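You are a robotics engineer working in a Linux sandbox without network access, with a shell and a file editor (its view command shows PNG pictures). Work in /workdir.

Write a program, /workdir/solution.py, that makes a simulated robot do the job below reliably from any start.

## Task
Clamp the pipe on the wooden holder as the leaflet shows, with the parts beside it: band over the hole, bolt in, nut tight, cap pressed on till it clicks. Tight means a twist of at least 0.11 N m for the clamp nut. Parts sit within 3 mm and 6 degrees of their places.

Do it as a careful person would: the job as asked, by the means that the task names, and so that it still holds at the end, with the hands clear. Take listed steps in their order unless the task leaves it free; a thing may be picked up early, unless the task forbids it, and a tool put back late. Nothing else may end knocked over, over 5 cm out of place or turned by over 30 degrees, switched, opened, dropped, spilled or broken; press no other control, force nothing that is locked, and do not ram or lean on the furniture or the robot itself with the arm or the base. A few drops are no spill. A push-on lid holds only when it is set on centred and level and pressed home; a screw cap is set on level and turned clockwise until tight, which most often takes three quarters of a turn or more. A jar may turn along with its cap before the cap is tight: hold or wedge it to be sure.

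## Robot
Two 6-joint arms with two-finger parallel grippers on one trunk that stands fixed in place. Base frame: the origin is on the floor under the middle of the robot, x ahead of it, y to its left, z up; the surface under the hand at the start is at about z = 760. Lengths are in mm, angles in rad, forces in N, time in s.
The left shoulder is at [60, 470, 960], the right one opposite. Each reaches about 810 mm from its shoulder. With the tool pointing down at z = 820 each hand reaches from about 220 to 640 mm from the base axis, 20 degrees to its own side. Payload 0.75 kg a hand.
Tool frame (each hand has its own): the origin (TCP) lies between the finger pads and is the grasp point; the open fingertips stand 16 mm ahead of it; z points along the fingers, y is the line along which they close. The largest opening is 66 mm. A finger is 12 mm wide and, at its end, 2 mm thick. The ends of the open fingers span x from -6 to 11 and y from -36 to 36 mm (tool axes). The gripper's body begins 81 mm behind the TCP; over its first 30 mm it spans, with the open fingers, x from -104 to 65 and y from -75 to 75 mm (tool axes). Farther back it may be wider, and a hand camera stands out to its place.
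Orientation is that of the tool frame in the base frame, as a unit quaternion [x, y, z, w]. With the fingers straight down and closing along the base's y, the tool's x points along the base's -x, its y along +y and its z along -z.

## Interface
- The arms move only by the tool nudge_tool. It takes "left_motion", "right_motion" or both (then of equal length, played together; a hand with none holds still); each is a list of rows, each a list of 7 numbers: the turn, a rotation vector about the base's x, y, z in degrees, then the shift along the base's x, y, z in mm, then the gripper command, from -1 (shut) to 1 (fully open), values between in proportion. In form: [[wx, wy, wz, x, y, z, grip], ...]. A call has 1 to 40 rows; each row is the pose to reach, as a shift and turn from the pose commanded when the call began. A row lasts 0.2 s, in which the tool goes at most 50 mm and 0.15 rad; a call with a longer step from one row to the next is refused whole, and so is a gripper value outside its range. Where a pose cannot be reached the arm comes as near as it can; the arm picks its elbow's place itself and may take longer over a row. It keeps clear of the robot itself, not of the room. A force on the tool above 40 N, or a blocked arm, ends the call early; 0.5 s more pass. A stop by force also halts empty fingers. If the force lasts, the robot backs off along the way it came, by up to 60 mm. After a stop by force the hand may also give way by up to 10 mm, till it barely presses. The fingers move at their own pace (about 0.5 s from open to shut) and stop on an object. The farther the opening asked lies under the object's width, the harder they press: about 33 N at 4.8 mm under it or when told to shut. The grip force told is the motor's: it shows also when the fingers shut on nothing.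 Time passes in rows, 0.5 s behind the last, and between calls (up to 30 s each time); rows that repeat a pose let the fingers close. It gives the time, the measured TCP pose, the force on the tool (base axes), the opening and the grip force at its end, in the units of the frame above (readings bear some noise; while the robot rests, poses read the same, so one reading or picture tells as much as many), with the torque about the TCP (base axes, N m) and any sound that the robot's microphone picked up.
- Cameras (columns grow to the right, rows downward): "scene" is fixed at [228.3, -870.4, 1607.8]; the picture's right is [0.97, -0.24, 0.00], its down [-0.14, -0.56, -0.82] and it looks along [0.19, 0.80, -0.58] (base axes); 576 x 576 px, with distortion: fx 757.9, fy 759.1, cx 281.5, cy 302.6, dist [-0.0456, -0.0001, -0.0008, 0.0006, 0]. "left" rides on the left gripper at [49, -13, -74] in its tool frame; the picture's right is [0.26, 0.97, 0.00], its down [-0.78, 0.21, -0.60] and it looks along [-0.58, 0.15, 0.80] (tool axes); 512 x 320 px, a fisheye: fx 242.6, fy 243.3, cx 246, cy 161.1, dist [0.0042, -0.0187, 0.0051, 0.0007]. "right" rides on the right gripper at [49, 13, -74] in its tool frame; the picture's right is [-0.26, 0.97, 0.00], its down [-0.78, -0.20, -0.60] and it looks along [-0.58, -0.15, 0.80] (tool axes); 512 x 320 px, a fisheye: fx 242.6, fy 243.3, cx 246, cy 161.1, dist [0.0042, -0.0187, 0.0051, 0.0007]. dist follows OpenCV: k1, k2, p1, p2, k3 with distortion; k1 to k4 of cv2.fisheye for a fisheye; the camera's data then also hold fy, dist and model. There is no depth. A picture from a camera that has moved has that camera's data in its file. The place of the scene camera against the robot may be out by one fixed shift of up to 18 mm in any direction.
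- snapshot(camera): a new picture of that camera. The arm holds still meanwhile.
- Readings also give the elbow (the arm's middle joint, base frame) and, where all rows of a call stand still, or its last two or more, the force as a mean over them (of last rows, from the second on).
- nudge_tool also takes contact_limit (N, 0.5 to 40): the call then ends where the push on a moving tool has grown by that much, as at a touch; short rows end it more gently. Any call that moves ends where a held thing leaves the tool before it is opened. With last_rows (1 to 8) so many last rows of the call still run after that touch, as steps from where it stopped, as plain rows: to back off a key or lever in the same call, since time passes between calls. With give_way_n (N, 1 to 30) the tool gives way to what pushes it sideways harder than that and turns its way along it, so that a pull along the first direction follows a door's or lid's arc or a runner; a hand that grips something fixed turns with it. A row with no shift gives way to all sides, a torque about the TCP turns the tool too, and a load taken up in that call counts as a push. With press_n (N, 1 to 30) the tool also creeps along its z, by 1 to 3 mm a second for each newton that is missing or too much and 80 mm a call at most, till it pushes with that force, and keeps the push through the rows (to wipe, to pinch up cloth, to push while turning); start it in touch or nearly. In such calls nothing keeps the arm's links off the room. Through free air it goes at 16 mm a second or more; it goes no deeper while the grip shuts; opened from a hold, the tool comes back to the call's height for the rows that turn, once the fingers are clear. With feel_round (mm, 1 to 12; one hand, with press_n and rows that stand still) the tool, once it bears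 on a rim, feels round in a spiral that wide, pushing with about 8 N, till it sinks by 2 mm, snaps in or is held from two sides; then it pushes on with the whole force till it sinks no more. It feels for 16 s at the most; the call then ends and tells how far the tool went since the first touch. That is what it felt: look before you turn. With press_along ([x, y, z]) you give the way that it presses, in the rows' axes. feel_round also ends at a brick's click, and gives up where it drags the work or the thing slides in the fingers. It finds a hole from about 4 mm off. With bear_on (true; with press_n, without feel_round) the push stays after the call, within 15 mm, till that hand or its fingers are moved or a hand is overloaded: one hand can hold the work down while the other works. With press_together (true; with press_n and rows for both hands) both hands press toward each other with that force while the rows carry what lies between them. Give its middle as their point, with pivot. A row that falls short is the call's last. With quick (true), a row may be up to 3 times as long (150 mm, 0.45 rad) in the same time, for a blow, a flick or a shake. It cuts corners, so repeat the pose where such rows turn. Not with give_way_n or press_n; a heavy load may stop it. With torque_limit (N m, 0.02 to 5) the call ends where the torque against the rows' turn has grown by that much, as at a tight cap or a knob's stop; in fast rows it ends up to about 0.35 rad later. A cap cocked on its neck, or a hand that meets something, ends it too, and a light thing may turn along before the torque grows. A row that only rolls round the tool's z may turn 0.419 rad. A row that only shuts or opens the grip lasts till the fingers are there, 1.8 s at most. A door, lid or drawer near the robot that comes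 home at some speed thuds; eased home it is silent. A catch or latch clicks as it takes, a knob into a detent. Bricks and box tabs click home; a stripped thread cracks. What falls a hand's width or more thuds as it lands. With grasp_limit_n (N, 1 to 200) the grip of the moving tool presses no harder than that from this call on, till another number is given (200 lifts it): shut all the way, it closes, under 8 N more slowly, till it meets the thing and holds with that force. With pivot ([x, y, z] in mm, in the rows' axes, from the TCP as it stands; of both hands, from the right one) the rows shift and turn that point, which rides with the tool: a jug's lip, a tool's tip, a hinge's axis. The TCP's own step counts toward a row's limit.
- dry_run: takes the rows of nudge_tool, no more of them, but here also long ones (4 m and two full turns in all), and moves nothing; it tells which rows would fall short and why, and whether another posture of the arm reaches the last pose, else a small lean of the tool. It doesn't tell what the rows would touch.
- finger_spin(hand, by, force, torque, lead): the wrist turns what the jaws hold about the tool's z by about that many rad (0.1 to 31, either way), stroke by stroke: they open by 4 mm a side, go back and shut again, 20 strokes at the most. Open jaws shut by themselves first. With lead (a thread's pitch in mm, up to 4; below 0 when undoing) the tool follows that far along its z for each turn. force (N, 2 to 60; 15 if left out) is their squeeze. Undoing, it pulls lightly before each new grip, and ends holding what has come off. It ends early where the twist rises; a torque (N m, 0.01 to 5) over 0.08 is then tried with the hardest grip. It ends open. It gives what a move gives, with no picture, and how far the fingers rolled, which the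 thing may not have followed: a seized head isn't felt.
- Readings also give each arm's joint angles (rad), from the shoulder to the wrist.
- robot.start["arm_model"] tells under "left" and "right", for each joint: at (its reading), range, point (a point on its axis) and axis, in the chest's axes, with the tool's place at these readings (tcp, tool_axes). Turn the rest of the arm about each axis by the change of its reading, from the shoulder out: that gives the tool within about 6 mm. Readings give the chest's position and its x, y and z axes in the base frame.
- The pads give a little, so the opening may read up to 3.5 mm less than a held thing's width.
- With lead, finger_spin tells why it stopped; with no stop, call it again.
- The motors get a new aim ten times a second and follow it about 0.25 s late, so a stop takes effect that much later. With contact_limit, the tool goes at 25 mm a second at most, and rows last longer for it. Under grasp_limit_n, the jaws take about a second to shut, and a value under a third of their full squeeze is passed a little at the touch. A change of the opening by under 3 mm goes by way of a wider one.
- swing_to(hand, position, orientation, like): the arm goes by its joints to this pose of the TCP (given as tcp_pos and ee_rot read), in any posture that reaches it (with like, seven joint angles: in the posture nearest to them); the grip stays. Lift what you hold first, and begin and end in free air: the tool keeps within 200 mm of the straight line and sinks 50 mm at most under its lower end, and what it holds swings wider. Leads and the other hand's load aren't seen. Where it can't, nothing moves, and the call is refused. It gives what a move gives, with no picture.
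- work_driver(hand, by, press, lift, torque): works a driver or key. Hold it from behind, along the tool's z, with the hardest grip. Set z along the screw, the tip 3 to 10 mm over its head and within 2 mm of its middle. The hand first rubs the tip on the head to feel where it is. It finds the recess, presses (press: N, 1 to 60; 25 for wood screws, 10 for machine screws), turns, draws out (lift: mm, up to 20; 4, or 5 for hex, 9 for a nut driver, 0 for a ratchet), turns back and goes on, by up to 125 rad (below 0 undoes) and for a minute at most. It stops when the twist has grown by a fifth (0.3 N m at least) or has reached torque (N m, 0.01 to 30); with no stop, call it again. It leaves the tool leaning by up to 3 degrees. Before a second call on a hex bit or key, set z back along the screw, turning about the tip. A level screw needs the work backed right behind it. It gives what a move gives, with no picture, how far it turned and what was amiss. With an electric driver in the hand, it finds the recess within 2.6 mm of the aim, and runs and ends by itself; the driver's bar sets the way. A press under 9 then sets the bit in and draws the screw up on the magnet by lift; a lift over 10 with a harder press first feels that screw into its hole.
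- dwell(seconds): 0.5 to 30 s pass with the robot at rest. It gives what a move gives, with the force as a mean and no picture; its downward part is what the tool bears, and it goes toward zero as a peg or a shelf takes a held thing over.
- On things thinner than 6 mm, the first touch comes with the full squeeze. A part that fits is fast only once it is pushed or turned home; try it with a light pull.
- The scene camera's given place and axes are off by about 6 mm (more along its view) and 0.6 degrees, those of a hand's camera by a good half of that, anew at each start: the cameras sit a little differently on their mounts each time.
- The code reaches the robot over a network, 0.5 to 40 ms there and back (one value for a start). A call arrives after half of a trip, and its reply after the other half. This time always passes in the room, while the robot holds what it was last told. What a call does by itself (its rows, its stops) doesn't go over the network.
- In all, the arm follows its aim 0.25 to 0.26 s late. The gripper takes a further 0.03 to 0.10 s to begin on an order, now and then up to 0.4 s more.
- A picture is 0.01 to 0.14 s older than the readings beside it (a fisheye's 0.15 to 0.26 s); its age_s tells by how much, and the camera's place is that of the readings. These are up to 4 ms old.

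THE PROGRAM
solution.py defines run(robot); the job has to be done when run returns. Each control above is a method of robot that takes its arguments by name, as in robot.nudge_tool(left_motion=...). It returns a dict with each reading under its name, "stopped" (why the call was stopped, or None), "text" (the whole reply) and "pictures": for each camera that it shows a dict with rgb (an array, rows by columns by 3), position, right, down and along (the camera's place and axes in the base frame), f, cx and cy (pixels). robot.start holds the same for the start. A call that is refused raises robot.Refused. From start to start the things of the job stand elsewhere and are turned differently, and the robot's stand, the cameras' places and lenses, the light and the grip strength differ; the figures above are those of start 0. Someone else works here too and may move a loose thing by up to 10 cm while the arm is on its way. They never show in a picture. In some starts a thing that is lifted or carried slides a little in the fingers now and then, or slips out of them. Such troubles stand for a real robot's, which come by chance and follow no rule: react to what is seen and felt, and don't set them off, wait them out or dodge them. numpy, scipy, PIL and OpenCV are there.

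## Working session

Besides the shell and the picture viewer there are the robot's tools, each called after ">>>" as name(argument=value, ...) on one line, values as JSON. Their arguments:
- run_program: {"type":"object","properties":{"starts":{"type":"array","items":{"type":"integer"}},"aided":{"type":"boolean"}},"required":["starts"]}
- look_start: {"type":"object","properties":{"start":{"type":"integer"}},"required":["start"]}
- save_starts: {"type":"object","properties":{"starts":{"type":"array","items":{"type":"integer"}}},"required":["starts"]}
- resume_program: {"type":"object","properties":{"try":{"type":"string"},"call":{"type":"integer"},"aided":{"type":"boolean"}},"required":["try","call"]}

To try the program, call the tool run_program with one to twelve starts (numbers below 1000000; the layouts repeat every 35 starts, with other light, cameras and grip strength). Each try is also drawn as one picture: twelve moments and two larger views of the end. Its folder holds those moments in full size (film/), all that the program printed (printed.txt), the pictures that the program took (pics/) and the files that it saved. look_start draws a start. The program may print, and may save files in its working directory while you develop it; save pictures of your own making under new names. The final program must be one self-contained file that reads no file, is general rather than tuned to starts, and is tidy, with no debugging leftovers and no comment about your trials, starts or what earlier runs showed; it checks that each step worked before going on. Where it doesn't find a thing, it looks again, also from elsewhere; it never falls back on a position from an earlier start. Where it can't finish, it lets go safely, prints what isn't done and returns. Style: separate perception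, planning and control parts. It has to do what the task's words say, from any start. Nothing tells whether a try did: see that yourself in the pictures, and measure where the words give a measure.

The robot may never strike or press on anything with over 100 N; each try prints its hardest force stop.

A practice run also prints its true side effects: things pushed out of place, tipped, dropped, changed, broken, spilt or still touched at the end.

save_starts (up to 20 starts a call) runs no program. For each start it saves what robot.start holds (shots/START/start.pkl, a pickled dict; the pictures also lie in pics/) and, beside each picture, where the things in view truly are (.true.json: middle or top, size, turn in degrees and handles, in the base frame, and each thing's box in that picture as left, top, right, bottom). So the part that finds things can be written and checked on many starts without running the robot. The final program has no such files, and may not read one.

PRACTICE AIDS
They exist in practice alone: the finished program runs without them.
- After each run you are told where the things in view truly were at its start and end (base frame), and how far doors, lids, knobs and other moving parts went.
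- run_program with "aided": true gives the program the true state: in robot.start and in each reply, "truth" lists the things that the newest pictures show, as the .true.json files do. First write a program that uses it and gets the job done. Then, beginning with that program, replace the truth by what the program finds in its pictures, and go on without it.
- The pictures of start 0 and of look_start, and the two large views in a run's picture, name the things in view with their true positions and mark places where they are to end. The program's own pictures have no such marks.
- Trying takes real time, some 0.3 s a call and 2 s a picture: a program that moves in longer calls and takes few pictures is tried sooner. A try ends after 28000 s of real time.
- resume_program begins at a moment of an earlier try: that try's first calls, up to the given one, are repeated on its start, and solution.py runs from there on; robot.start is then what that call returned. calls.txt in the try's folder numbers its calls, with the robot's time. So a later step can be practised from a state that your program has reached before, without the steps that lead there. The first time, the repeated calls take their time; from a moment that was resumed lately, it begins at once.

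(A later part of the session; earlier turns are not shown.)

```bash
cd /workdir && cat src/m_scout.py src/m_spanner.py
```

```text
# ======================================================================================
# Control: moving the cameras to find things
# ======================================================================================

ON_HOLDER = {'band': 0.28, 'bolt': 0.2, 'nut': 0.21, 'cap': 0.28}   # the least support of a part there


class Scout:
    """Finds the things of the job, and finds them again when they are gone."""

    def __init__(self, hands):
        self.hands, self.belief, self.eyes = hands, hands.belief, hands.eyes
        self.shunned = {name: [] for name in LOOSE}   # places that proved wrong

    def on_holder(self, *point):
        return apply(self.belief.at('holder'), point)

    def picture_of(self, point, distance, sides=None, slant=0.0, **way):
        """A picture of a point from the nearer arm, the other one being out of the way."""
        hands = self.hands
        for side in sides or sorted(SIDES, key=lambda s: np.linalg.norm(SHOULDERS[s] - point)):
            hands.planner.booked = {s: [] for s in SIDES}
            hands.park(other_side(side))
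            if hands.view(side, point, distance, bearing=easy_bearing(side, point) + slant, **way):
                return self.eyes.picture(side)
        return None

    def find_holder(self):
        pictures = [self.eyes.picture(side, self.hands.robot.start['pictures'][side]) for side in SIDES]
        further = (self.picture_of(np.array([x, y, TABLE_Z]), 330, slant=slant, dip=50, over=170)
                   for x, slant in ((500, 0), (540, 25), (460, -25)) for y in (120, -20, 260))
        for picture in filter(None, itertools.chain(pictures, further)):
            self.eyes.find_holder(picture)
            if 'holder' in self.belief.known:
                self.eyes.find_leaflet(picture)
                if self.confirm_holder():
                    return
        raise Trouble('the holder was not found')

    def confirm_holder(self):
        """Looks at the holder from several sides, which also tells the errors of both arms."""
        belief, seen = self.belief, 0
        for side, slants in (('left', (20, -30)), ('right', (25, -15))):
            for slant, dip in zip(slants, (50, 38)):
                picture = self.picture_of(self.on_holder(-20, -20, 40), 210, [side], slant, dip=dip, over=90)
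                seen += bool(picture and self.eyes.see(picture, 'holder', 0.3))
                if picture and 'leaflet' in belief.known:
                    self.eyes.see(picture, 'leaflet', 0.38)
                elif picture:
                    self.eyes.find_leaflet(picture)
        if seen < 2:
            belief.drop('holder')
            belief.drop('leaflet')
        return seen >= 2

    def find_leaflet(self):
        for y, slant in ((60, 0), (0, -15), (120, 15)):
            if 'leaflet' not in self.belief.known:
                picture = self.picture_of(self.on_holder(130, y, 70), 370, None, slant, dip=28, over=150)
                if picture:
                    self.eyes.find_leaflet(picture)

    def sweep(self, survey, views):
        """Takes pictures until each open place of a survey is in so many of them."""
        points = survey.open_places()
        for _ in range(4 * views):
            lack = np.maximum(views - survey.views_of(points), 0)
            if (lack > 0).mean() < 0.06 and lack.max(initial=0) < views:
                return
            near = np.linalg.norm(points[:, None] - points, axis=2) < 130
            weights = near[(near @ lack ** 2).argmax()] * lack
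            target = weights @ points / weights.sum()
            slant = (0, 30, -30)[len(survey.pictures) % 3]
            picture = self.picture_of(target, 215, None, slant, dip=62, over=100)
            if picture:
                self.eyes.see(picture, 'holder', 0.33)
                survey.add(picture)
            else:
                points = points[np.linalg.norm(points - target, axis=1) > 60]

    def pick_out(self, survey, names, least, **how):
        """Takes in the parts that a survey shows well enough; of look-alikes, the surest first."""
        found = {name: survey.find(name, self.shunned[name], **how) for name in names}
        while found:
            name = max(found, key=lambda name: found[name][0])
            worth, at = found.pop(name)
            if worth < least:
                return
            self.eyes.on_table(name, at, 4, 8)
            for other, (worth, there) in found.items():
                if worth > least and np.linalg.norm(there[:2, 3] - at[:2, 3]) < 35:
                    found[other] = survey.find(other, self.shunned[other], **how)

    def search(self, names, near=None, ways=slice(None)):
        """Finds parts on the table: round a place first, then all over, with ever more views."""
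        known = self.belief.known
        known.difference_update(names)
        regions = [(self.on_holder(-30, -95, 0), (190, 290), ((2, 0.52), (3, 0.47), (5, 0.42)))]
        if near is not None:
            regions.insert(0, (near, (140, 140), ((2, 0.52), (3, 0.5))))
        for middle, reach, rounds in regions:
            survey = Survey(self.belief, middle, reach)
            for views, least in rounds:
                self.sweep(survey, views)
                for group in (('band',), ('cap',), ('socket', 'bolt', 'nut')):
                    self.pick_out(survey, [name for name in group if name in names and name not in known],
                                  least, ways=ways, count=2 * views)
                if known.issuperset(names):
                    return survey
        for name in names:
            self.shunned[name] = []
        return survey

    def look_round(self):
        self.find_holder()
        self.find_leaflet()
        self.hands.chooser.bare = self.search(LOOSE, ways=slice(0, 1)).bare_wood()

    def inspect(self, name):
        """Looks closely at a part from several sides; tells whether it is where it was thought."""
        belief, eyes = self.belief, self.eyes
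        for slant in {'bolt': (0, 40, -40), 'nut': (0, 30)}.get(name, (0,)):
            picture = self.picture_of(belief.at(name)[:3, 3] + 6 * Z, 145, None, slant, dip=50, over=45)
            if picture is None:
                continue
            if name == 'nut':
                eyes.find_flats(picture)
            if not eyes.see(picture, name, SURE[name]):
                return False
        return True

    def locate(self, name):
        """Makes sure of a loose part's place, searching for it if need be."""
        belief = self.belief
        for _ in range(5):
            if name in belief.known and self.inspect(name):
                return
            near = belief.at(name)[:3, 3] if name in belief.slots else None
            if name in belief.known:
                self.shunned[name].append(near[:2])
            self.search([name], near)
            if name not in belief.known:
                break
        raise Trouble(f'the {name} was not found')

    def review(self, names):
        """Looks at the holder from several sides; tells for each part whether it is on it."""
        supports, bolt_xs = {name: [] for name in ON_HOLDER if name in names}, []
        for slant in (0, 35, -35) if names else ():
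            picture = self.picture_of(self.on_holder(-25, -25, 55), 160, None, slant, dip=55, over=70)
            if picture and self.eyes.see(picture, 'holder'):
                for name, found in supports.items():
                    found.append(self.eyes.find_mounted([picture], name))
                if 'bolt' in names:
                    bolt_xs.append(self.belief.at('bolt', 'holder')[0, 3])
        if bolt_xs:
            self.eyes.bolt_in_slot(np.median(bolt_xs))
        return {name: np.median(found) > ON_HOLDER[name] for name, found in supports.items() if found}

# ======================================================================================
# Control: running the nut down with the fingers
# ======================================================================================

PITCH = 1.59
FLAT = np.pi / 3
NUT_GAP = 24.0   # the fingers clear the nut's corners, and still pass the band's tube
TIGHT = 0.25     # N m as read: the 0.11 asked for, the wrist's own friction, and a margin


class Spanner:
    """Turns the nut stroke by stroke with the wrist alone.

    The fingertips stay just over the lug. Bolt and band slide along with the nut, so it also serves
    as the handle by which they are kept in their places.
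    """

    def __init__(self, work, height=THREAD_START):
        self.work, self.arm, self.belief, self.height = work, work.arm, work.belief, height
        self.pivot, self.lean = NUT_PAD, 0   # the pivot is the point of the hand on the nut's axis
        while self.lean < 14 and solve(work.side, self.stance())[2] < 0.72:
            self.lean += 2
        self.most_flats = 5 if self.lean < 3 else 3 if self.lean < 7 else 2

    def stance(self, over=0.0, like=DOWN):
        """The tool's pose for turning the nut, rolled like a given orientation."""
        x, y, _ = self.belief.at('nut' if 'nut' in self.belief.mounted else 'bolt', 'holder')[:3, 3]
        z = NUT_SEAT + 5.5 + 0.5 * max(0, self.height - NUT_SEAT) + self.lean / 12 + over
        spot = apply(self.belief.at('holder'), (x, y, z))
        rot = turn(-unit(np.cross(Z, spot - SHOULDERS[self.arm.side])) * self.lean * DEG) @ DOWN
        return pose(spot, rot) @ spin(Z, yaw_of(rot.T @ like)) @ pose(-NUT_PAD)

    def book(self):
        """Keeps the other arm away from all that the hand sweeps."""
        self.work.hands.make_way(self.arm.side, self.stance(5) @ turns(8))

    @property
    def held(self):
        """The x and y on the holder of the nut that the fingers hold."""
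        return apply(self.belief.at(self.arm.side, 'holder'), self.pivot)[:2]

    def note_pivot(self):
        """The fingers centre the nut between them, but not along their width."""
        nut = self.belief.at('nut', self.arm.side)
        x = apply(nut, (0, 0, NUT_H / 2))[0]
        self.pivot = np.r_[np.clip(x, 0, 2 * NUT_PAD[0]), NUT_PAD[1:]]

    def feel_for_nut(self, flats=0):
        """Turns the open hand back for a stroke of so many flats; tells whether it closed on the nut."""
        arm = self.arm
        arm.settle(self.stance(like=arm.tool[:3, :3]), (2.2, 2.2, 2), NUT_PAD, 3)
        back = np.round(arm.q[5] / FLAT + flats / 2 - 0.2)
        if back:
            arm.roll(-FLAT * back, NUT_PAD)
        for lower in (0, 1.5):
            goal = self.stance(-lower, arm.tool[:3, :3])
            if not arm.settle(goal, 1.3, NUT_PAD, 6) and np.linalg.norm(arm.miss(goal, NUT_PAD)[:3]) > 4:
                raise Trouble('the fingers did not get to the nut')
            if 11 < arm.set_gap(0, 3) < 17:
                self.note_pivot()
                return True
            arm.set_gap(NUT_GAP)
        return False

    def take_hold(self, flats=0):
        if not self.feel_for_nut(flats):
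            raise Trouble('the fingers did not find the nut')

    def slide(self, place, within):
        """Slides the held nut to an x and y, adding what friction kept back of the last step."""
        along, tool, start = self.belief.at('holder')[:3, :2], self.arm.tool, self.held
        extra = np.zeros(2)
        for _ in range(4):
            if np.all(np.abs(place - self.held) < within):
                return
            self.arm.step(pose(along @ (place + extra - start)) @ tool, (1, 1, 1.5), self.pivot, 2, rest=1)
            miss = place - self.held
            extra = np.clip(miss + extra * (extra * miss > 0), (-0.5, -3), (0.5, 3))

    def centre(self, nearly_down):
        """Keeps the bolt in the slot and the band over the hole.

        A push on the slot's end would tip the bolt or raise the lugs, until the nut holds both down.
        """
        x = self.held[0]
        if nearly_down:
            self.slide((max(x, BOLT_X + 0.3), 0), (1.0, 1.2))
        elif roll_of(self.belief.at('band', 'holder')) > 5:
            self.slide((min(x, BOLT_X - 2.5), self.held[1]), (1.0, 3))
        else:
            self.slide((max(x, BOLT_X - 1.5), 0), (2.0, 4))

    def turn(self, angle, **options):
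        """Turns the held nut; tells whether it went all the way."""
        before = self.arm.q[5]
        free = self.arm.roll(angle, self.pivot, **options)
        self.height -= PITCH * (self.arm.q[5] - before) / (2 * np.pi)
        if self.arm.gap < 11:
            raise Trouble('the fingers slipped off the nut')
        return free

    def wrench(self):
        """Turns on by small steps, short of slipping over the corners; tells whether the nut stood the twist."""
        arm, gap, most = self.arm, self.arm.gap, 0.0
        for k in range(12):
            self.turn(1.6 * DEG, unwind=k == 0)
            most = max(most, arm.twist)
            giving = most > TIGHT and arm.twist < most - 0.04
            if most > TIGHT + 0.07 or giving or arm.gap > gap + 0.5 or arm.q[5] > 3.05:
                break
        return most > TIGHT

    def release(self):
        """Opens the fingers, and sees where nut and band have got to."""
        eyes, x = self.work.eyes, self.held[0]
        self.arm.set_gap(NUT_GAP)
        from_above = self.work.look()[:1]
        eyes.bolt_in_slot(x)
        eyes.find_nut_on_bolt(from_above, [max(NUT_SEAT, self.height)], 0.15)

    def tighten(self):
        """Runs the nut down till it stands the twist, and does so again in a fresh grip."""
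        firm = False
        for _ in range(48 // self.most_flats + 10):
            free_flats = int((self.height - NUT_SEAT - 0.4) / (PITCH / 6))
            nearly_down = free_flats < 1
            flats = 0 if firm else 2 if nearly_down else min(free_flats, self.most_flats)
            self.take_hold(flats)
            stiff = firm or self.height < NUT_SEAT - 1
            if not firm:
                self.centre(nearly_down)
                stiff |= not self.turn(min(flats * FLAT, 2.8 - self.arm.q[5]),
                                       pace=0.06 if nearly_down else 0.13, torque_limit=0.1)
            before, firm = firm, stiff and self.wrench()
            self.release()
            if before and firm:
                return
        raise Trouble('the nut did not get tight')

    def true_up(self):
        """Takes the tight nut as a handle, and leaves the band right over the hole."""
        for _ in range(4):
            y = np.mean([self.belief.at(name, 'holder')[1, 3] for name in ('band', 'nut')])
            if abs(y) < 1.3:
                return
            self.take_hold()
            self.slide((self.held[0], 0), (3, 0.7))
            self.release()
```

```bash
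cd /workdir && cat src/f_eyes.py src/e_belief.py
```

```text
# ======================================================================================
# Perception: looking at things with the hands' cameras
# ======================================================================================


class Eyes:
    """Takes pictures and brings what they show into the belief."""

    def __init__(self, robot, belief, arms):
        self.robot, self.belief, self.arms = robot, belief, arms
        self.necks = 0.0   # the votes of all pictures on the turn of the standing bolt's neck

    def picture(self, side, data=None):
        """A picture of a hand's camera; open fingers in it show how the camera is mounted."""
        data = data or self.robot.snapshot(camera=side)['pictures'][side]
        picture, camera, gap = Picture(data), side + ' camera', self.arms[side].gap
        picture.side, picture.camera = side, camera
        if gap > 20 and not self.arms[side].holding:
            fit = locate(picture, finger_edges(gap), self.belief.at(side, camera),
                         self.belief.doubt(side, camera) + spread(0.3, 0.1), tries=600, keep=1)
            if fit.support > 0.5:
                self.belief.learn(camera, side, fit.at, 0.3 * fit.info, 0.3 * fit.pull)
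        picture.forget_maps()
        mask_fingers(picture, self.belief.at(camera, side), gap)
        picture.joints = self.belief.joints[side]
        return picture

    def in_the_way(self, picture, name):
        """(pose, solids) of all that may hide a thing, in the camera's frame."""
        belief, hand = self.belief, other_side(picture.side)
        return [(belief.at(other, picture.camera), solids) for other, solids in
                [*SHAPES.items(), (hand, hand_solids(self.arms[hand].gap))]
                if other != name and other in belief.known]

    def fit(self, picture, name, slack=0.0):
        at = self.belief.at(name, picture.camera)
        doubt = 1.5 * self.belief.doubt(name, picture.camera) + FIT_ERROR + slack
        return locate(picture, SHAPES[name], at, doubt, seen_from(at, self.in_the_way(picture, name)),
                      tries=1000, keep=2)

    def see(self, picture, name, least=0.25, slack=0.0):
        """Looks for a thing where it is believed to be; tells how surely it was there, or 0."""
        fit = self.fit(picture, name, slack)
        if fit.support < least or fit.count < 20:
            return 0.0
        self.belief.loosen(name, slack)
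        self.belief.learn(picture.camera, name, fit.at, fit.info, fit.pull)
        if name == 'bolt' and self.belief.parents[name] == 'holder':
            self.read_neck(picture)
        return fit.support

    def see_held(self, pictures, name, in_plain_view=True):
        """Sees how a part sits in the fingers, in which it may have slid or swung."""
        self.belief.loosen(name, spread(0.3, 1.0))
        if not any([self.see(picture, name) for picture in pictures]) and in_plain_view:
            any(self.see(picture, name, 0.35, spread(2.5, 8)) for picture in pictures)

    def read_neck(self, picture):
        at = self.belief.at('bolt', 'holder')
        if at[2, 2] > 0.9:
            self.necks += neck_scores(picture, self.belief.at('holder', picture.camera) @ pose(at[:3, 3]))
            self.belief.reframe('bolt', spin(Z, wrap(NECK_TURNS[self.necks.argmax()] - yaw_of(at), np.pi / 2)))

    def discover(self, picture, name, guesses, cov, least):
        """The pose of a large thing near one of many guesses, or None; all in the base frame."""
        camera = self.belief.at(picture.camera)
        guesses = [at for at in inverse(camera) @ guesses
                   if picture.shows(picture.project(apply(at, BULK[name][:, :3]))).mean() > 0.2]
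        fits = best_fits(picture, SHAPES[name], guesses, cov, self.in_the_way(picture, name), 3)
        return camera @ fits[0].at if fits and fits[0].support > least and fits[0].count > 45 else None

    def stand(self, picture, name, at, cov):
        """Takes in a thing that was newly found standing at a pose."""
        self.belief.put(name, None, at, cov)
        self.see(picture, name)

    def find_holder(self, picture):
        guesses = [pose((x, y, TABLE_Z)) for x in range(420, 601, 60) for y in range(-60, 321, 60)]
        at = self.discover(picture, 'holder', guesses, spread((22, 22, 6), (2, 2, 5)), 0.36)
        if at is not None:
            self.stand(picture, 'holder', upright(at), spread((100, 100, 0.3), (0.01, 0.01, 10)))

    def find_leaflet(self, picture):
        guesses = [self.belief.at('holder') @ pose((x, y, 0)) @ spin(Z, yaw * DEG)
                   for x in (130, 180) for y in range(-80, 161, 60) for yaw in (-16, 0, 16)]
        at = self.discover(picture, 'leaflet', guesses, spread((16, 20, 3), (1, 1, 5)), 0.38)
        if at is not None:
            self.stand(picture, 'leaflet', upright(at), spread((15, 15, 0.3), (0.1, 0.1, 3)))

    def on_table(self, name, at, shift, degrees):
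        """A part rests on the table at about this pose."""
        self.belief.put(name, 'holder', self.belief.at(None, 'holder') @ at, sliding(at, shift, degrees))
        if name == 'bolt':
            self.necks = 0.0

    def find_flats(self, picture):
        """Finds how the nut is turned, whatever was thought of that before."""
        at = self.belief.at('nut', picture.camera)
        cov = 1.5 * self.belief.doubt('nut', picture.camera)
        cov[5], cov[:, 5] = 0, 0
        guesses = [at @ spin(Z, angle * DEG) for angle in (-30, -15, 0, 15)]
        fit = best_fits(picture, NUT, guesses, cov + spread(0.3, (0, 0, 6)),
                        self.in_the_way(picture, 'nut'), 4)[0]
        self.belief.reframe('nut', spin(Z, yaw_of(inverse(at) @ fit.at)))
        self.belief.loosen('nut', spread(0, (0, 0, 4)))

    # ---- parts on the holder, which can move in few ways only ----

    def band_on_pipe(self, y, roll):
        """The band hangs on the pipe, along which it slides and round which it rolls."""
        self.belief.put('band', 'holder', hanging(y, roll), spread((0.15, 1, 0.15), (0.2, 2, 0.3)))

    def bolt_in_slot(self, x):
        """The bolt stands on the block, with its neck in the band's slot."""
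        band = self.belief.at('band', 'holder')
        self.belief.put('bolt', 'band', inverse(band) @ pose((np.clip(x, -48, BOLT_X + 0.5), band[1, 3], BOLT_Z)),
                        spread((0.6, 0.4, 0.3), 0.7))

    def nut_on_bolt(self, height, yaw):
        """The nut is on the bolt's thread, at this height and turn."""
        self.belief.put('nut', 'bolt', pose((height - BOLT_Z) * Z) @ spin(Z, yaw),
                        spread((0.3, 0.3, 0.7), (0.5, 0.5, 4)))

    def best_place(self, pictures, name, places, shifts, costs=0.0):
        """Of some places on the holder, each moved by each shift, the one that suits the pictures."""
        scores = -np.asarray(costs)
        for picture in pictures:
            holder, others = self.belief.at('holder', picture.camera), self.in_the_way(picture, name)
            scores = scores + [scan(picture, SHAPES[name], at, shifts @ holder[:3, :3].T, seen_from(at, others))
                               for at in holder @ np.array(places)]
        place, shift = np.unravel_index(scores.argmax(), scores.shape)
        return pose(shifts[shift]) @ places[place]

    def confirm(self, pictures, name):
        return max(self.see(picture, name, 0.15) for picture in pictures)

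    def find_band_on_pipe(self, pictures):
        y = np.clip(self.belief.at('band', 'holder')[1, 3], -90, 10)
        for _ in range(2):
            shifts = np.arange(-45, min(46, 34 - y))
            at = self.best_place(pictures, 'band', [hanging(y, roll) for roll in np.arange(-35, 23, 2.5)],
                                 np.outer(shifts, Y), 0.008 * np.abs(shifts))
            y, before = at[1, 3], y
            if abs(y - before) < 12:
                break
        self.band_on_pipe(y, roll_of(at))
        return self.confirm(pictures, 'band')

    def find_bolt_in_slot(self, pictures):
        """Besides the bolt itself, it counts that its head keeps the band's lugs from drooping."""
        raised = np.clip(roll_of(self.belief.at('band', 'holder')) - DROOP / 2, -4, 2.5)
        y = self.belief.at('band', 'holder')[1, 3]
        places = [pose((x, y, BOLT_Z)) for x in np.arange(BOLT_X + 0.5, -48, -0.5)]
        self.bolt_in_slot(self.best_place(pictures, 'bolt', places, np.outer((-0.5, 0, 0.5), Y))[0, 3])
        return self.confirm(pictures, 'bolt') + 0.03 * raised

    def find_nut_on_bolt(self, pictures, heights=np.linspace(NUT_SEAT, THREAD_START, 6), cost_of_shift=0.04):
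        x, y, _ = self.belief.at('bolt', 'holder')[:3, 3]
        places = [pose((x, y, z)) @ spin(Z, yaw * DEG) for z in heights for yaw in range(0, 60, 10)]
        shifts = np.arange(BOLT_X + 0.5, -46, -0.5) - x
        at = self.best_place(pictures, 'nut', places, np.outer(shifts, X), cost_of_shift * np.abs(shifts))
        self.bolt_in_slot(at[0, 3])
        self.nut_on_bolt(at[2, 3], yaw_of(at))
        return self.confirm(pictures, 'nut')

    def find_cap_on_pipe(self, pictures):
        at = self.best_place(pictures, 'cap', [on_pipe('cap', 12)], np.outer(np.arange(-8, 9, 0.5), Y))
        self.belief.put('cap', 'holder', at, spread((0.4, 0.4, 0.7), 1))
        return self.confirm(pictures, 'cap')

    def find_mounted(self, pictures, name):
        """Finds a part on the holder; tells how surely it is there."""
        return {'band': self.find_band_on_pipe, 'bolt': self.find_bolt_in_slot,
                'nut': self.find_nut_on_bolt, 'cap': self.find_cap_on_pipe}[name](pictures)


def hanging(y, roll):
    return pose((0, y, BAND_Z)) @ spin(Y, roll * DEG)


def upright(at):
    return pose((*at[:2, 3], TABLE_Z), turn(Z * yaw_of(at)))


def roll_of(band):
    """By how many degrees the band's lugs are raised."""
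    return np.arctan2(band[0, 2], band[2, 2]) / DEG


NECK_TURNS = np.arange(-45, 45) * DEG


def neck_scores(picture, at):
    """How well each turn of the square neck suits the lines where its faces meet the bolt's head."""
    eye = inverse(at)[:3, 3]
    step = 0.5 * np.linalg.norm(eye) / picture.focal[0]
    angles = (NECK_TURNS[:, None] + np.arange(4) * np.pi / 2).ravel()
    faces = np.c_[np.cos(angles), np.sin(angles), 0 * angles][:, None, None]
    off, along = np.linspace(-0.8, 0.8, 9), np.linspace(-4.3, 4.3, 15)
    points = 5 * Z + faces * (4.6 + off)[:, None, None] + np.cross(Z, faces) * along[:, None]
    outer, inner = (picture.project(apply(at, points + s * faces)) for s in (step, -step))
    change = (picture.sample(picture.features, outer) - picture.sample(picture.features, inner)) \
        * (1, 2, 1) * (picture.shows(outer) & picture.shows(inner))[..., None]
    lines = (np.linalg.norm(change.mean(2), axis=-1) * (1 - 0.3 * off ** 2)).max(1).reshape(-1, 4)
    facing = np.maximum(faces @ unit(eye * (1, 1, 0)), 0).reshape(-1, 4)
    return (lines * facing).sum(1) / facing.sum(1)

# ======================================================================================
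# Perception: one Kalman filter for the arms' hidden errors and the places of the things
# ======================================================================================

JOINT_OFFSETS = np.diag([20, 22, 25, 45, 30, 60.0]) ** 2 * 1e-6
WOBBLE = spread(0.9, 0.3)   # what joint offsets leave unexplained; it changes with the posture
MOUNT_ERROR = spread(2.8, 0.35)
FIT_ERROR = spread(0.15, 0.15)


class Belief:
    """A tree of frames: each tool hangs on its arm, and cameras and things on any frame."""

    def __init__(self):
        self.slots, self.parents, self.values, self.joints = {}, {}, {}, {}
        self.cov, self.known = np.zeros((0, 0)), set()
        self.mounted = set()   # the parts that are on the holder, in place or not

    def add_arm(self, side, q, mount):
        self.joints[side] = q
        self.put(side + ' arm', None, np.zeros(6), JOINT_OFFSETS)
        self.put(side, side + ' arm', np.eye(4), WOBBLE)
        self.put(side + ' camera', side, mount, MOUNT_ERROR)

    def put(self, name, parent, value, cov):
        """Sets a frame anew, forgetting all that was known of it."""
        if name not in self.slots:
            self.slots[name] = slice(len(self.cov), len(self.cov) + 6)
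            self.cov = np.pad(self.cov, (0, 6))
        slot = self.slots[name]
        self.known.add(name)
        self.parents[name], self.values[name] = parent, value
        self.cov[slot], self.cov[:, slot] = 0, 0
        self.cov[slot, slot] = cov

    def loosen(self, name, cov):
        self.cov[self.slots[name], self.slots[name]] += cov

    def drop(self, name):
        """The thing is gone from its place, which is kept only as a hint where to search."""
        self.known.discard(name)
        self.mounted.discard(name)

    def reframe(self, name, change):
        """Moves a thing's own frame within the thing."""
        rate, slot = np.eye(len(self.cov)), self.slots[name]
        rate[slot, slot] = adjoint(inverse(change))
        self.cov = rate @ self.cov @ rate.T
        self.values[name] = self.values[name] @ change

    def moved(self, side, q):
        way = np.linalg.norm(q - self.joints[side])
        self.joints[side] = q
        kept, slot = np.exp(-way / 1.2 - min(way, 0.02)), self.slots[side]
        self.values[side] = twist_pose(kept * twist_of(self.values[side]))
        self.cov[slot] *= kept
        self.cov[:, slot] *= kept
        self.loosen(side, (1 - kept ** 2) * WOBBLE)

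    def _trace(self, name):
        """A frame's pose in the base frame, and how it moves with the filter's state."""
        if name is None:
            return np.eye(4), np.zeros((6, len(self.cov)))
        at, rate = self._trace(self.parents[name])
        if name.endswith(' arm'):
            side = name.split()[0]
            at, _, rate[:, self.slots[name]] = chain(side, self.joints[side] + self.values[name])
        else:
            at = at @ self.values[name]
            rate[:, self.slots[name]] = adjoint(at)
        return at, rate

    def _relation(self, frame, name):
        (a, rate_a), (b, rate_b) = self._trace(frame), self._trace(name)
        return inverse(a) @ b, adjoint(inverse(b)) @ (rate_b - rate_a)

    def at(self, name, frame=None):
        return self._relation(frame, name)[0]

    def doubt(self, name, frame=None):
        """The covariance of a thing's pose against a frame, in the thing's own axes."""
        rate = self._relation(frame, name)[1]
        return rate @ self.cov @ rate.T

    def hang(self, name, parent):
        """From now on the thing moves with this parent."""
        at, rate = self._relation(parent, name)
        change = np.eye(len(self.cov))
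        change[self.slots[name]] = rate
        self.cov = change @ self.cov @ change.T
        self.parents[name], self.values[name] = parent, at

    def learn(self, frame, name, at, info, pull=np.zeros(6)):
        """Takes in that the thing was found at this pose in the frame, with this information."""
        before, step = dict(self.values), np.zeros(len(self.cov))
        for _ in range(3):
            expected, rate = self._relation(frame, name)
            shared = self.cov @ rate.T
            gain = shared @ np.linalg.inv(np.eye(6) + info @ (rate @ shared + FIT_ERROR))
            step = gain @ (pull + info @ (twist_of(inverse(expected) @ at) + rate @ step))
            for key, slot in self.slots.items():
                self.values[key] = before[key] + step[slot] if key.endswith(' arm') \
                    else before[key] @ twist_pose(step[slot])
        self.cov -= gain @ info @ shared.T
        self.cov = (self.cov + self.cov.T) / 2

    def joints_for(self, side, tools):
        """The joint readings at which the tool truly stands at these poses."""
        return solve(side, np.asarray(tools) @ inverse(self.values[side])) \
            - self.values[side + ' arm']

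    def tool_at(self, side, q):
        return forward(side, q + self.values[side + ' arm']) @ self.values[side]
```

```bash
cd /workdir && cat hooks.py tl.sh tmp/cl.py tmp/ed1.py; cat src/i_grasp.py
```

```text
# ---------------- dev hooks ----------------
import pickle as _pk, copy as _copy, time as _time, json as _json, traceback as _tb, resource as _res
np.set_printoptions(precision=2,suppress=True,linewidth=200)
import builtins as _bi
_logf=open('log.txt','w');_picf=open('pics.stream','wb');_callf=open('calls.stream','wb')
def print(*a,**k): _bi.print(*a,**k,file=_logf); _logf.flush()
def _dump(f,x): _pk.dump(x,f);f.flush()
_CAP=800
class _Cap(Exception): pass
_D=dict(grip={},truth={},fresh=set(),calls=0,wall={},H=None,t0=_time.time(),lay=None,moved={})
_NAMES=dict(band='steel band clamp',bolt='short carriage bolt',nut='clamp nut',cap='white end cap',socket='tall socket',leaflet='clamp leaflet')
_BACK={v:k for k,v in _NAMES.items()}
def _v(v,f='%.1f'): return '('+' '.join(f%x for x in v)+')'
def _tw(t): d=twist_of(t); return _v(d[:3])+_v(d[3:]/DEG)
def _slim(rep): return {a:b for a,b in rep.items() if a not in('pictures','truth','text')}
class _Robot:
    def __init__(s,r):
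        _dump(_callf,('start',{},_slim(r.start),0)); s._r=r; s.start=r.start; s.Refused=r.Refused; s._note(r.start)
        if 'nut' in _D['truth']:
            HT=_json.load(open('/workdir/holder_true.json'))
            for k in HT:
                tt=[t for c in('scene','left','right') for t in _json.load(open(f'/workdir/shots/{k}/pics/000_{c}.true.json'))['things'] if t['name']=='clamp nut']
                if np.allclose(tt[0]['centre'],_D['truth']['nut']['centre'],atol=1.5): _D['lay']=int(k);_D['H']=np.r_[HT[k][:2],760];print('LAYOUT',k,HT[k][:2])
    def _note(s,rep):
        if rep.get('truth') is not None: _D['fresh']=set()
        for t in rep.get('truth',[]) or []:
            n=_BACK.get(t['name'],t['name']);o=_D['truth'].get(n);B=_D.get('B')
            if o and B and np.linalg.norm(np.subtract(o['centre'],t['centre']))>8 and n not in _D['grip'] and B.parents.get(n)=='holder' and n not in B.mounted: print('  MOVED',n,o['centre'],'->',t['centre'],t['yaw'],t['tilt'],'at #%d'%_D['calls'])
            _D['truth'][n]=t;_D['fresh'].add(n)
            if B and B.parents.get(n) not in SIDES: _D['grip'].pop(n,None)
    def __getattr__(s,k):
        f=getattr(s._r,k)
        def g(**kw):
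            if _D['calls']>=_CAP: raise _Cap()
            _D['calls']+=1;t=_time.time()
            rep=f(**kw); t=_time.time()-t; s._note(rep); _dump(_callf,(k,kw,_slim(rep),t))
            w=_D['wall'].setdefault(k,[0,0]);w[0]+=1;w[1]+=t
            head=' '.join(l for l in rep['text'].split('\n') if not l.startswith(('time_s','left_','right_','chest')) and 'joints allow a turn' not in l and 'stops so far' not in l)
            if k!='snapshot' and (rep['stopped'] or head): print('  #%d %s: %s'%(_D['calls'],k,head[:200].replace('\n',' ')))
            return rep
        return g
_MID=dict(band=(-16,0,0),bolt=(0,0,15),nut=(0,0,4.15),cap=(0,0,13.5),socket=(0,0,32),leaflet=(0,0,94))
def _state(B,n):
    h=B.at(n,'holder');c=apply(h,_MID[n]);x=_v(h[:3,3])
    x+=' r%.1f y%.0f'%(roll_of(h),yaw_of(h)/DEG) if n=='band' else ' t%.0f y%.0f'%(np.arccos(np.clip(h[2,2],-1,1))/DEG,yaw_of(h)/DEG)
    if n in _D['fresh'] and _D['H'] is not None:
        t=_D['truth'][n];x+=' E'+_v(c-(t['centre']-_D['H']))+' T t%d y%d'%(t['tilt'],t['yaw']+90*(n in('band','nut','leaflet')))
    if B.parents[n] in SIDES and n in _D['grip']: x+=' slip'+_v(twist_of(inverse(_D['grip'][n])@B.at(n,B.parents[n]))*[1,1,1,57,57,57],'%.0f')
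    return x
def _lean(B): return dict(B.__dict__,cov=None)
_pic0=Eyes.picture
def _picture(self,side,data=None):
    _D['B']=self.belief
    data=data or self.robot.snapshot(camera=side)['pictures'][side]
    p=_pic0(self,side,data); p.no=_D['calls']; p.key=(p.no,side); p.fits={}
    _dump(_picf,dict(kind='pic',key=p.key,no=p.no,side=side,data=dict(data,rgb=cv2.imencode('.png',np.asarray(data['rgb']))[1]),gap=self.arms[side].gap,gaps={s:a.gap for s,a in self.arms.items()},holding={s:a.holding for s,a in self.arms.items()},before=self.belief.__dict__,truth={k:_D['truth'][k] for k in _D['fresh']},H=_D['H'],where=[f.name for f in _tb.extract_stack()[-9:-1]]))
    return p
Eyes.picture=_picture
_fit0=Eyes.fit
def _fit(self,picture,name,*a,**k):
    f=_fit0(self,picture,name,*a,**k); picture.fits[name]=f; return f
Eyes.fit=_fit
_see0=Eyes.see
def _see(self,picture,name,*a,**k):
    pre=self.belief.at(name,picture.camera); ok=_see0(self,picture,name,*a,**k); f=picture.fits[name]
    d=twist_of(inverse(pre)@self.belief.at(name,picture.camera));B=self.belief
    if name!='holder' or not ok or np.linalg.norm(d[:3])>2.5: print('  #%d %s %s %s %.2f n%d d%.1f/%.0f %s'%(picture.no,picture.side[0],name,'ok' if ok else 'NO',f.support,f.count,np.linalg.norm(d[:3]),np.linalg.norm(d[3:])/DEG,'' if name=='holder' else _state(B,name)))
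    _dump(_picf,dict(kind='see',key=picture.key,name=name,fit=f.__dict__,after=_lean(B))); return ok
Eyes.see=_see
_hang0=Belief.hang
def _hang(self,name,parent):
    _hang0(self,name,parent)
    if parent in SIDES: _D['grip'][name]=self.at(name,parent)
Belief.hang=_hang
def _wrap(cls,k,show,before=None):
    f=getattr(cls,k)
    def g(self,*a,**kw):
        if before: print('%s #%d t%.0f'%(before(self,*a,**kw),_D['calls'],_time.time()-_D['t0']))
        n=_D['calls'];r=f(self,*a,**kw);t=show and show(self,r,_D['calls']-n,*a,**kw)
        if t: print('  #%d %s %s'%(_D['calls'],k,t))
        return r
    setattr(cls,k,g)
def _F(s): return ' F'+_v(s.reply[s.side+'_contact_force'],'%.0f')
def _err(s,goal):
    m=s.miss(np.reshape(goal,(-1,4,4))[-1])
    return _v(-m[:3])+_v(-m[3:]/DEG)+_F(s)
def _tip(s): return _v(apply(s.belief.at(s.side,'holder'),(0,0,TIP_Z)))
_wrap(Arm,'settle',lambda s,r,n,goal,*a,**k:'%s %s n%d q2 %.2f %s'%(s.side[0],r,n,s.q[2],_err(s,goal)) if n>0 else '')
_wrap(Arm,'step',lambda s,r,n,goal,*a,**k:'%s %s tip%s'%(s.side[0],_err(s,goal),_tip(s)) if k.get('rest') or len(a)>3 else '')
_wrap(Arm,'line',lambda s,r,n,goal,*a,**k:'%s %s tip%s'%(s.side[0],_err(s,goal),_tip(s)) if k.get('touching') or (s.holding and (a[:1] or [20])[0]<=6) else '')
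_wrap(Arm,'set_gap',lambda s,r,n,gap,*a,**k:'%s %.1f f %.1f'%(s.side[0],r,s.reply[s.side+'_finger_force']) if gap==0 or abs(r-gap)>2 else '')
_wrap(Arm,'roll',lambda s,r,n,a,*b,**k:'%.0f %s q5 %.3f lag %.0f M %.2f gap %.1f tip%s'%(a/DEG,r,s.q[5],1000*s.lead[5],s.twist,s.gap,_tip(s))+_F(s))
_wrap(Arm,'push',lambda s,r,n,f,*a,**k:'%s%s tip%s lead%s'%(_v(f,'%.0f'),_F(s),_tip(s),_v(s.lead*1000,'%.0f')))
_wrap(Survey,'find',lambda s,r,n,name,*a,**k:'%s %.2f %s n%d'%(name,r[0],None if r[1] is None else (_v((s.belief.at(None,'holder')@r[1])[:3,3],'%.0f'),'T',name in _D['truth'] and _D['H'] is not None and _v(_D['truth'][name]['centre']-_D['H'],'%.0f')),len(s.pictures)))
_wrap(Chooser,'plan',lambda s,r,n,name,*a,**k:'%s %s'%(name,r and (r[0],GRASPS[name].index(r[1]),r[3] is not None and _v((s.belief.at(None,'holder')@r[3])[:3,3],'%.0f'))))
_wrap(Scout,'review',lambda s,r,n,*a,**k:str(r))
for _c,_ks in ((Job,'fit_band fit_bolt fit_nut fit_cap free_hands take_stock slip_on shove_band hook_band carry_band seat_bolt start_nut press_cap reach_for_nut square_neck'),(Scout,'look_round search inspect'),(Hands,'pick put_down lay_aside'),(Spanner,'tighten wrench true_up centre'),(Fitting,'leave back_out')):
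    for _k in _ks.split():
        _wrap(_c,_k,None,lambda s,*a,_k=_k,**k:_k.upper()+' '+' '.join(x for x in a if isinstance(x,str)))
_run0=run
def run(robot):
    try: _run0(_Robot(robot))
    except _Cap: print('CAPPED')
    except Exception: print(_tb.format_exc());raise
    finally:
        print('END calls',_D['calls'],'wall %.0f cpu %.0f mem %.0f'%(_time.time()-_D['t0'],_time.process_time(),_res.getrusage(0).ru_maxrss/1024),{k:(v[0],round(v[1])) for k,v in _D['wall'].items()})
#!/bin/bash
# tl.sh run first last : log between call numbers, without plain successful looks
awk -v a=$2 -v b=$3 '{ if (match($0,/#[0-9]+/)) n=substr($0,RSTART+1,RLENGTH-1)+0; if (n>=a && n<=b) print }' /workdir/runs/$1/log.txt | cut -c1-${W:-150}
from show import *
run,a,b,side=sys.argv[1],int(sys.argv[2]),int(sys.argv[3]),sys.argv[4]
for i,(k,kw,rep,t) in enumerate(stream('runs/'+run+'/calls.stream')):
    if a<=i<=b and k!='snapshot':
        m=kw.get(side+'_motion')
        print(i,'rows',m and len(m),m and np.round(m[-1],1),'q',np.round(joints_of(side,rep),3).tolist(),'tcp',rep[side+'_tcp_pos'],'F',rep[side+'_contact_force'],rep['stopped'] or '')
import re
def sub(f,a,b,n=1):
    p='/workdir/src/'+f;s=open(p).read()
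    assert s.count(a)>=1,(f,a)
    assert n==0 or s.count(a)==n,(f,a,s.count(a))
    open(p,'w').write(s.replace(a,b))
def cut(f,a,b,new=''):
    """replace from the start of a up to (not including) b; b None = end of file"""
    p='/workdir/src/'+f;s=open(p).read()
    assert s.count(a)==1,(f,a,s.count(a))
    i=s.index(a);j=len(s) if b is None else s.index(b,i+1)
    open(p,'w').write(s[:i]+new+s[j:])

# ======================================================================================
# Planning: how each part is held, and which arm does the work
# ======================================================================================

DETOUR = 3.0       # what setting a part down on the way is held to cost
BOLT_GRIP = 24.5   # the fingertips end this far up the bolt, so that they pass over the upper lug
BOLT_PAD = np.array([2.5, 0, TIP_Z])
NUT_PAD = np.array([2.8, 0, TIP_Z - 2.2])   # the middle of the pads' ends; off it, a twisted nut creeps out


class Grasp:
    """The tool's pose in a part's frame, given by the point of the pads that meets a spot."""

    def __init__(self, spot, rot, pad, width, cost, works=True):
        self.at, self.cost, self.works = pose(spot - rot @ pad, rot), cost, works
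        self.width, self.opening = width, width + 14


def band_grasps():
    for end, lean, roll, flip in itertools.product((-1, 1), (0, 12, 24, 34), (-11, -3, 6), (-1, 1)):
        rot = turn(-Y * roll * DEG) @ turn(-X * end * lean * DEG) @ turn(Z * flip * np.pi / 2) @ DOWN
        yield Grasp(Y * end * 23, rot, (1.5, 0, 10.5), 31.5,
                    ((lean - 20) / 25) ** 2 + ((roll + 8) / 16) ** 2 + 0.5 * (flip != end))
    for lean in (20, 32, 42):
        yield Grasp(X * -23, turn(-Y * lean * DEG) @ DOWN, (2, 0, 11), 29.2, 6, works=False)


def bolt_grasps():
    for yaw, lean in itertools.product((0, 22, 45, 68), (0, 7, 14, 21)):
        rot = turn(Z * yaw * DEG) @ turn(-Y * lean * DEG) @ DOWN
        yield Grasp(Z * BOLT_GRIP, rot, BOLT_PAD, 8.7, (lean / 9) ** 2 + 0.3 * (yaw > 0))
    for lean in (50, 60):
        yield Grasp(Z * 18, turn(-Y * lean * DEG) @ DOWN, (2.5, 0, TIP_Z - 3), 8.7, 5, works=False)


def nut_grasps():
    for lean in (0, 4, 8, 12, 22, 32):
        yield Grasp(Z * 5, turn(-Y * lean * DEG) @ DOWN, (2.5, 0, TIP_Z - 3.2), 14.0,
                    (lean / 5) ** 2 if lean < 20 else 4, works=lean < 20)
    for askew, lean in itertools.product((-20, 20), (0, 12)):
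        yield Grasp(Z * 5, turn(Z * askew * DEG) @ turn(-Y * lean * DEG) @ DOWN,
                    (2.5, 0, TIP_Z - 3.2), 15.0, 5, works=False)


def cap_grasps():
    for lean in (-140, -105, -90, -70, -50, -40, -30, -22, 0, 22, 30, 38, 50, 70, 90, 105):
        yield Grasp(Z * (17 if abs(lean) < 60 else 15), turn(Y * lean * DEG) @ DOWN, (1.5, 0, 8), 33.0,
                    min(((abs(lean) - 25) / 20) ** 2, 2.5), works=abs(lean) < 120)


def turns(count):
    return np.array([spin(Z, 2 * np.pi * k / count) for k in range(count)])


GRASPS = {'band': list(band_grasps()), 'bolt': list(bolt_grasps()), 'nut': list(nut_grasps()),
          'cap': list(cap_grasps())}
ALIKE = {'band': turns(1), 'bolt': turns(4), 'nut': turns(6), 'cap': turns(24)}
ALIKE_AT_WORK = dict(ALIKE, nut=turns(24))
NOSE = 13   # by how many degrees a mouth is tipped down to be hooked over the pipe's end
WORK = {   # where each part goes on the holder, from the start of its way to its place
    'band': [on_pipe('band', -12, 2, NOSE), pose((0, -60, PIPE_Z)), ON_PIPE],
    'bolt': [pose(p) for p in ((-64, -40, 45), (-45, -40, 41), (-40, 28, 42), (BOLT_X, 0, BOLT_Z))],
    'nut': [pose((BOLT_X, 0, z)) for z in (BOLT_Z + BOLT_H + 8, NUT_SEAT)],
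    'cap': [on_pipe('cap', -12, 2, NOSE), on_pipe('cap', CAP_DEPTH)],
}


class Chooser:
    """Chooses arms, grasps, and places on the table where a part can be taken anew."""

    def __init__(self, belief, planner):
        self.belief, self.planner = belief, planner
        self.bare = None   # tells how far places are from anything but bare table

    def strain(self, side, tools):
        """How awkward poses are for an arm: stretched, twisted, or out of reach."""
        q = solve(side, tools)
        waist, shoulder, elbow, twist, wrist, roll = np.moveaxis(q, -1, 0)
        cost = (twist / 1.2) ** 2 + ((roll - 0.5 * waist) / 2.2) ** 2 + sum(
            np.maximum(0, over) ** 2 for over in ((shoulder - 0.95) / 0.1, (1.0 - elbow) / 0.3, (0.6 - wrist) / 0.15))
        beyond = np.maximum(0, -joint_room(q))
        return np.where(beyond > 0.08, np.inf, cost + 150 * beyond)

    def best_turn(self, side, name, grasp, places, alike, ignore):
        """The (cost, turn) of the part that suits the arm best at all of these places."""
        tools = np.asarray(places)[None] @ alike[:, None] @ grasp.at
        costs = self.strain(side, tools).max(1)
        costs[self.planner.height(side, tools, grasp.opening).min(1) < 1.5] = np.inf
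        best = (np.inf, None)
        for i in np.argsort(costs):
            if costs[i] >= best[0]:
                break
            room = self.planner.room(side, tools[i], grasp.opening, (name, 'arm', *ignore)).min()
            if room > -2.5:
                crowding = (max(0, 14 - room) / 7) ** 2 + 3 * max(0, 2 - room)
                best = min(best, (costs[i] + crowding, alike[i]), key=lambda b: b[0])
        return best

    def at_work(self, side, name, grasp):
        if not grasp.works:
            return np.inf, None
        ignore = ('band', 'bolt', 'holder') if name in ('bolt', 'nut') else ()
        return self.best_turn(side, name, grasp, self.belief.at('holder') @ WORK[name],
                              ALIKE_AT_WORK[name], ignore)

    def at_rest(self, side, name, grasp, at):
        return self.best_turn(side, name, grasp, [at, pose(30 * Z) @ at], ALIKE[name], ())

    def free_spots(self, name):
        """Places on bare table with room all round, and what their crowding costs."""
        holder = self.belief.at('holder')[:3, 3]
        spots = holder + [(x, y, 0) for x in range(-180, 121, 30) for y in range(-360, 151, 30)]
        things = self.planner.obstacles('left', (name, 'arm'))
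        things = things[things[:, 2] < TABLE_Z + 70]
        size = np.linalg.norm(BULK[name][:, :2], axis=1).max() + 8
        room = (np.linalg.norm(spots[:, None, :2] - things[:, :2], axis=2) - things[:, 3]).min(1) - size
        free = (room > 20) & (self.bare(spots[:, :2]) > size)
        return spots[free, :2], (np.maximum(0, 60 - room[free]) / 25) ** 2

    def rough_costs(self, side, name, grasp, spots):
        """The strain of a hold for each resting pose on each spot, whatever may be near."""
        tools = np.array(resting_poses(name, 0, 0))[:, None] @ ALIKE[name] @ grasp.at
        costs = np.full((len(tools), len(spots)), np.inf)
        for way, alike in np.argwhere(self.planner.height(side, tools, grasp.opening) > 1.5):
            placed = np.tile(tools[way, alike], (len(spots), 1, 1))
            placed[:, :2, 3] += spots
            costs[way] = np.minimum(costs[way], self.strain(side, placed))
        return costs.T.ravel()

    def as_held(self, side, name, width):
        at = self.belief.at(side, name)
        return Grasp(at[:3, 3], at[:3, :3], np.zeros(3), width, 0)

    def turn_at_work(self, side, name, grasp):
        """How a held part is best turned at its place; None if it sits badly in the fingers."""
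        held = self.as_held(side, name, grasp.width)
        if name == 'bolt' and not -2.2 < apply(held.at, BOLT_PAD)[2] - BOLT_GRIP < 3:
            return None
        turn_of_part = self.at_work(side, name, held)[1]
        off = twist_of(inverse(grasp.at) @ held.at)
        if turn_of_part is None and np.linalg.norm(off[:3]) < 5 and np.linalg.norm(off[3:]) < 10 * DEG:
            return self.at_work(side, name, grasp)[1]
        return turn_of_part

    def turn_as_mounted(self, name):
        """How a part that is on the holder already is turned against its place."""
        rot = WORK[name][-1][:3, :3].T @ self.belief.at(name, 'holder')[:3, :3]
        return max(ALIKE_AT_WORK[name], key=lambda alike: np.sum(alike[:3, :3] * rot))

    def free_place(self, side, name, width):
        """A pose on bare table at which a hand can set down the part that it holds, or None."""
        grasp, (spots, crowding) = self.as_held(side, name, width), self.free_spots(name)
        poses = [at for spot in spots for at in resting_poses(name, *spot)]
        if not poses:
            return None
        unusual = [4 * (way > 0) for way, (_, count) in enumerate(RESTS[name]) for _ in range(count)]
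        costs = self.rough_costs(side, name, grasp, spots) + np.add.outer(crowding, unusual).ravel()
        for i in np.argsort(costs)[:40]:
            cost, alike = self.at_rest(side, name, grasp, poses[i])
            if np.isfinite(cost):
                return poses[i] @ alike
        return None

    def plan(self, name, direct=False):
        """(side, grasp, turn, stop); stop is a pose to set the part down at first, or None."""
        holds = [(side, name, grasp) for side in SIDES for grasp in GRASPS[name]]
        takes = [self.at_rest(*hold, self.belief.at(name)) for hold in holds]
        own = np.array([hold[2].cost for hold in holds])
        first = np.array([cost for cost, _ in takes]) + 0.3 * own
        last = np.array([self.at_work(*hold)[0] for hold in holds]) + 0.7 * own
        best, stop = (first + last).argmin(), None
        total = first[best] + last[best]
        if not direct and not total < first.min() + last.min() + DETOUR:
            total, best, stop = self.detour(holds, first, last, own)
        if np.isfinite(total):
            return holds[best][0], holds[best][2], takes[best][1], stop

    def detour(self, holds, first, last, own):
        """The cheapest chain of holds with up to two stops; its links are checked as needed."""
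        name = holds[0][1]
        spots, crowding = self.free_spots(name)
        poses = [at for spot in spots for at in resting_poses(name, *spot)]
        if not poses:
            return (first + last).min(), (first + last).argmin(), None
        costs = np.array([self.rough_costs(*hold, spots) for hold in holds])
        extra, checked = DETOUR + np.repeat(crowding, len(poses) // len(spots)), {}
        for _ in range(200):
            to_go, chains = last, [[] for _ in holds]
            for _ in range(2):
                taking = costs + (to_go + 0.3 * own)[:, None]
                taker = taking.argmin(0)
                laying = 0.6 * costs + taking.min(0) + extra
                chains = [[(hold, at), (taker[at], at)] + chains[taker[at]]
                          if laying[hold, at] < to_go[hold] else chains[hold]
                          for hold, at in enumerate(laying.argmin(1))]
                to_go = np.minimum(to_go, laying.min(1))
            best = (first + to_go).argmin()
            unchecked = [link for link in chains[best] if link not in checked]
            if not unchecked:
                links = chains[best][:1]
                return first[best] + to_go[best], best, next((poses[k[1]] @ checked[k] for k in links), None)
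            for hold, at in unchecked:
                costs[hold, at], checked[hold, at] = self.at_rest(*holds[hold], poses[at])
        return (first + last).min(), (first + last).argmin(), None
```

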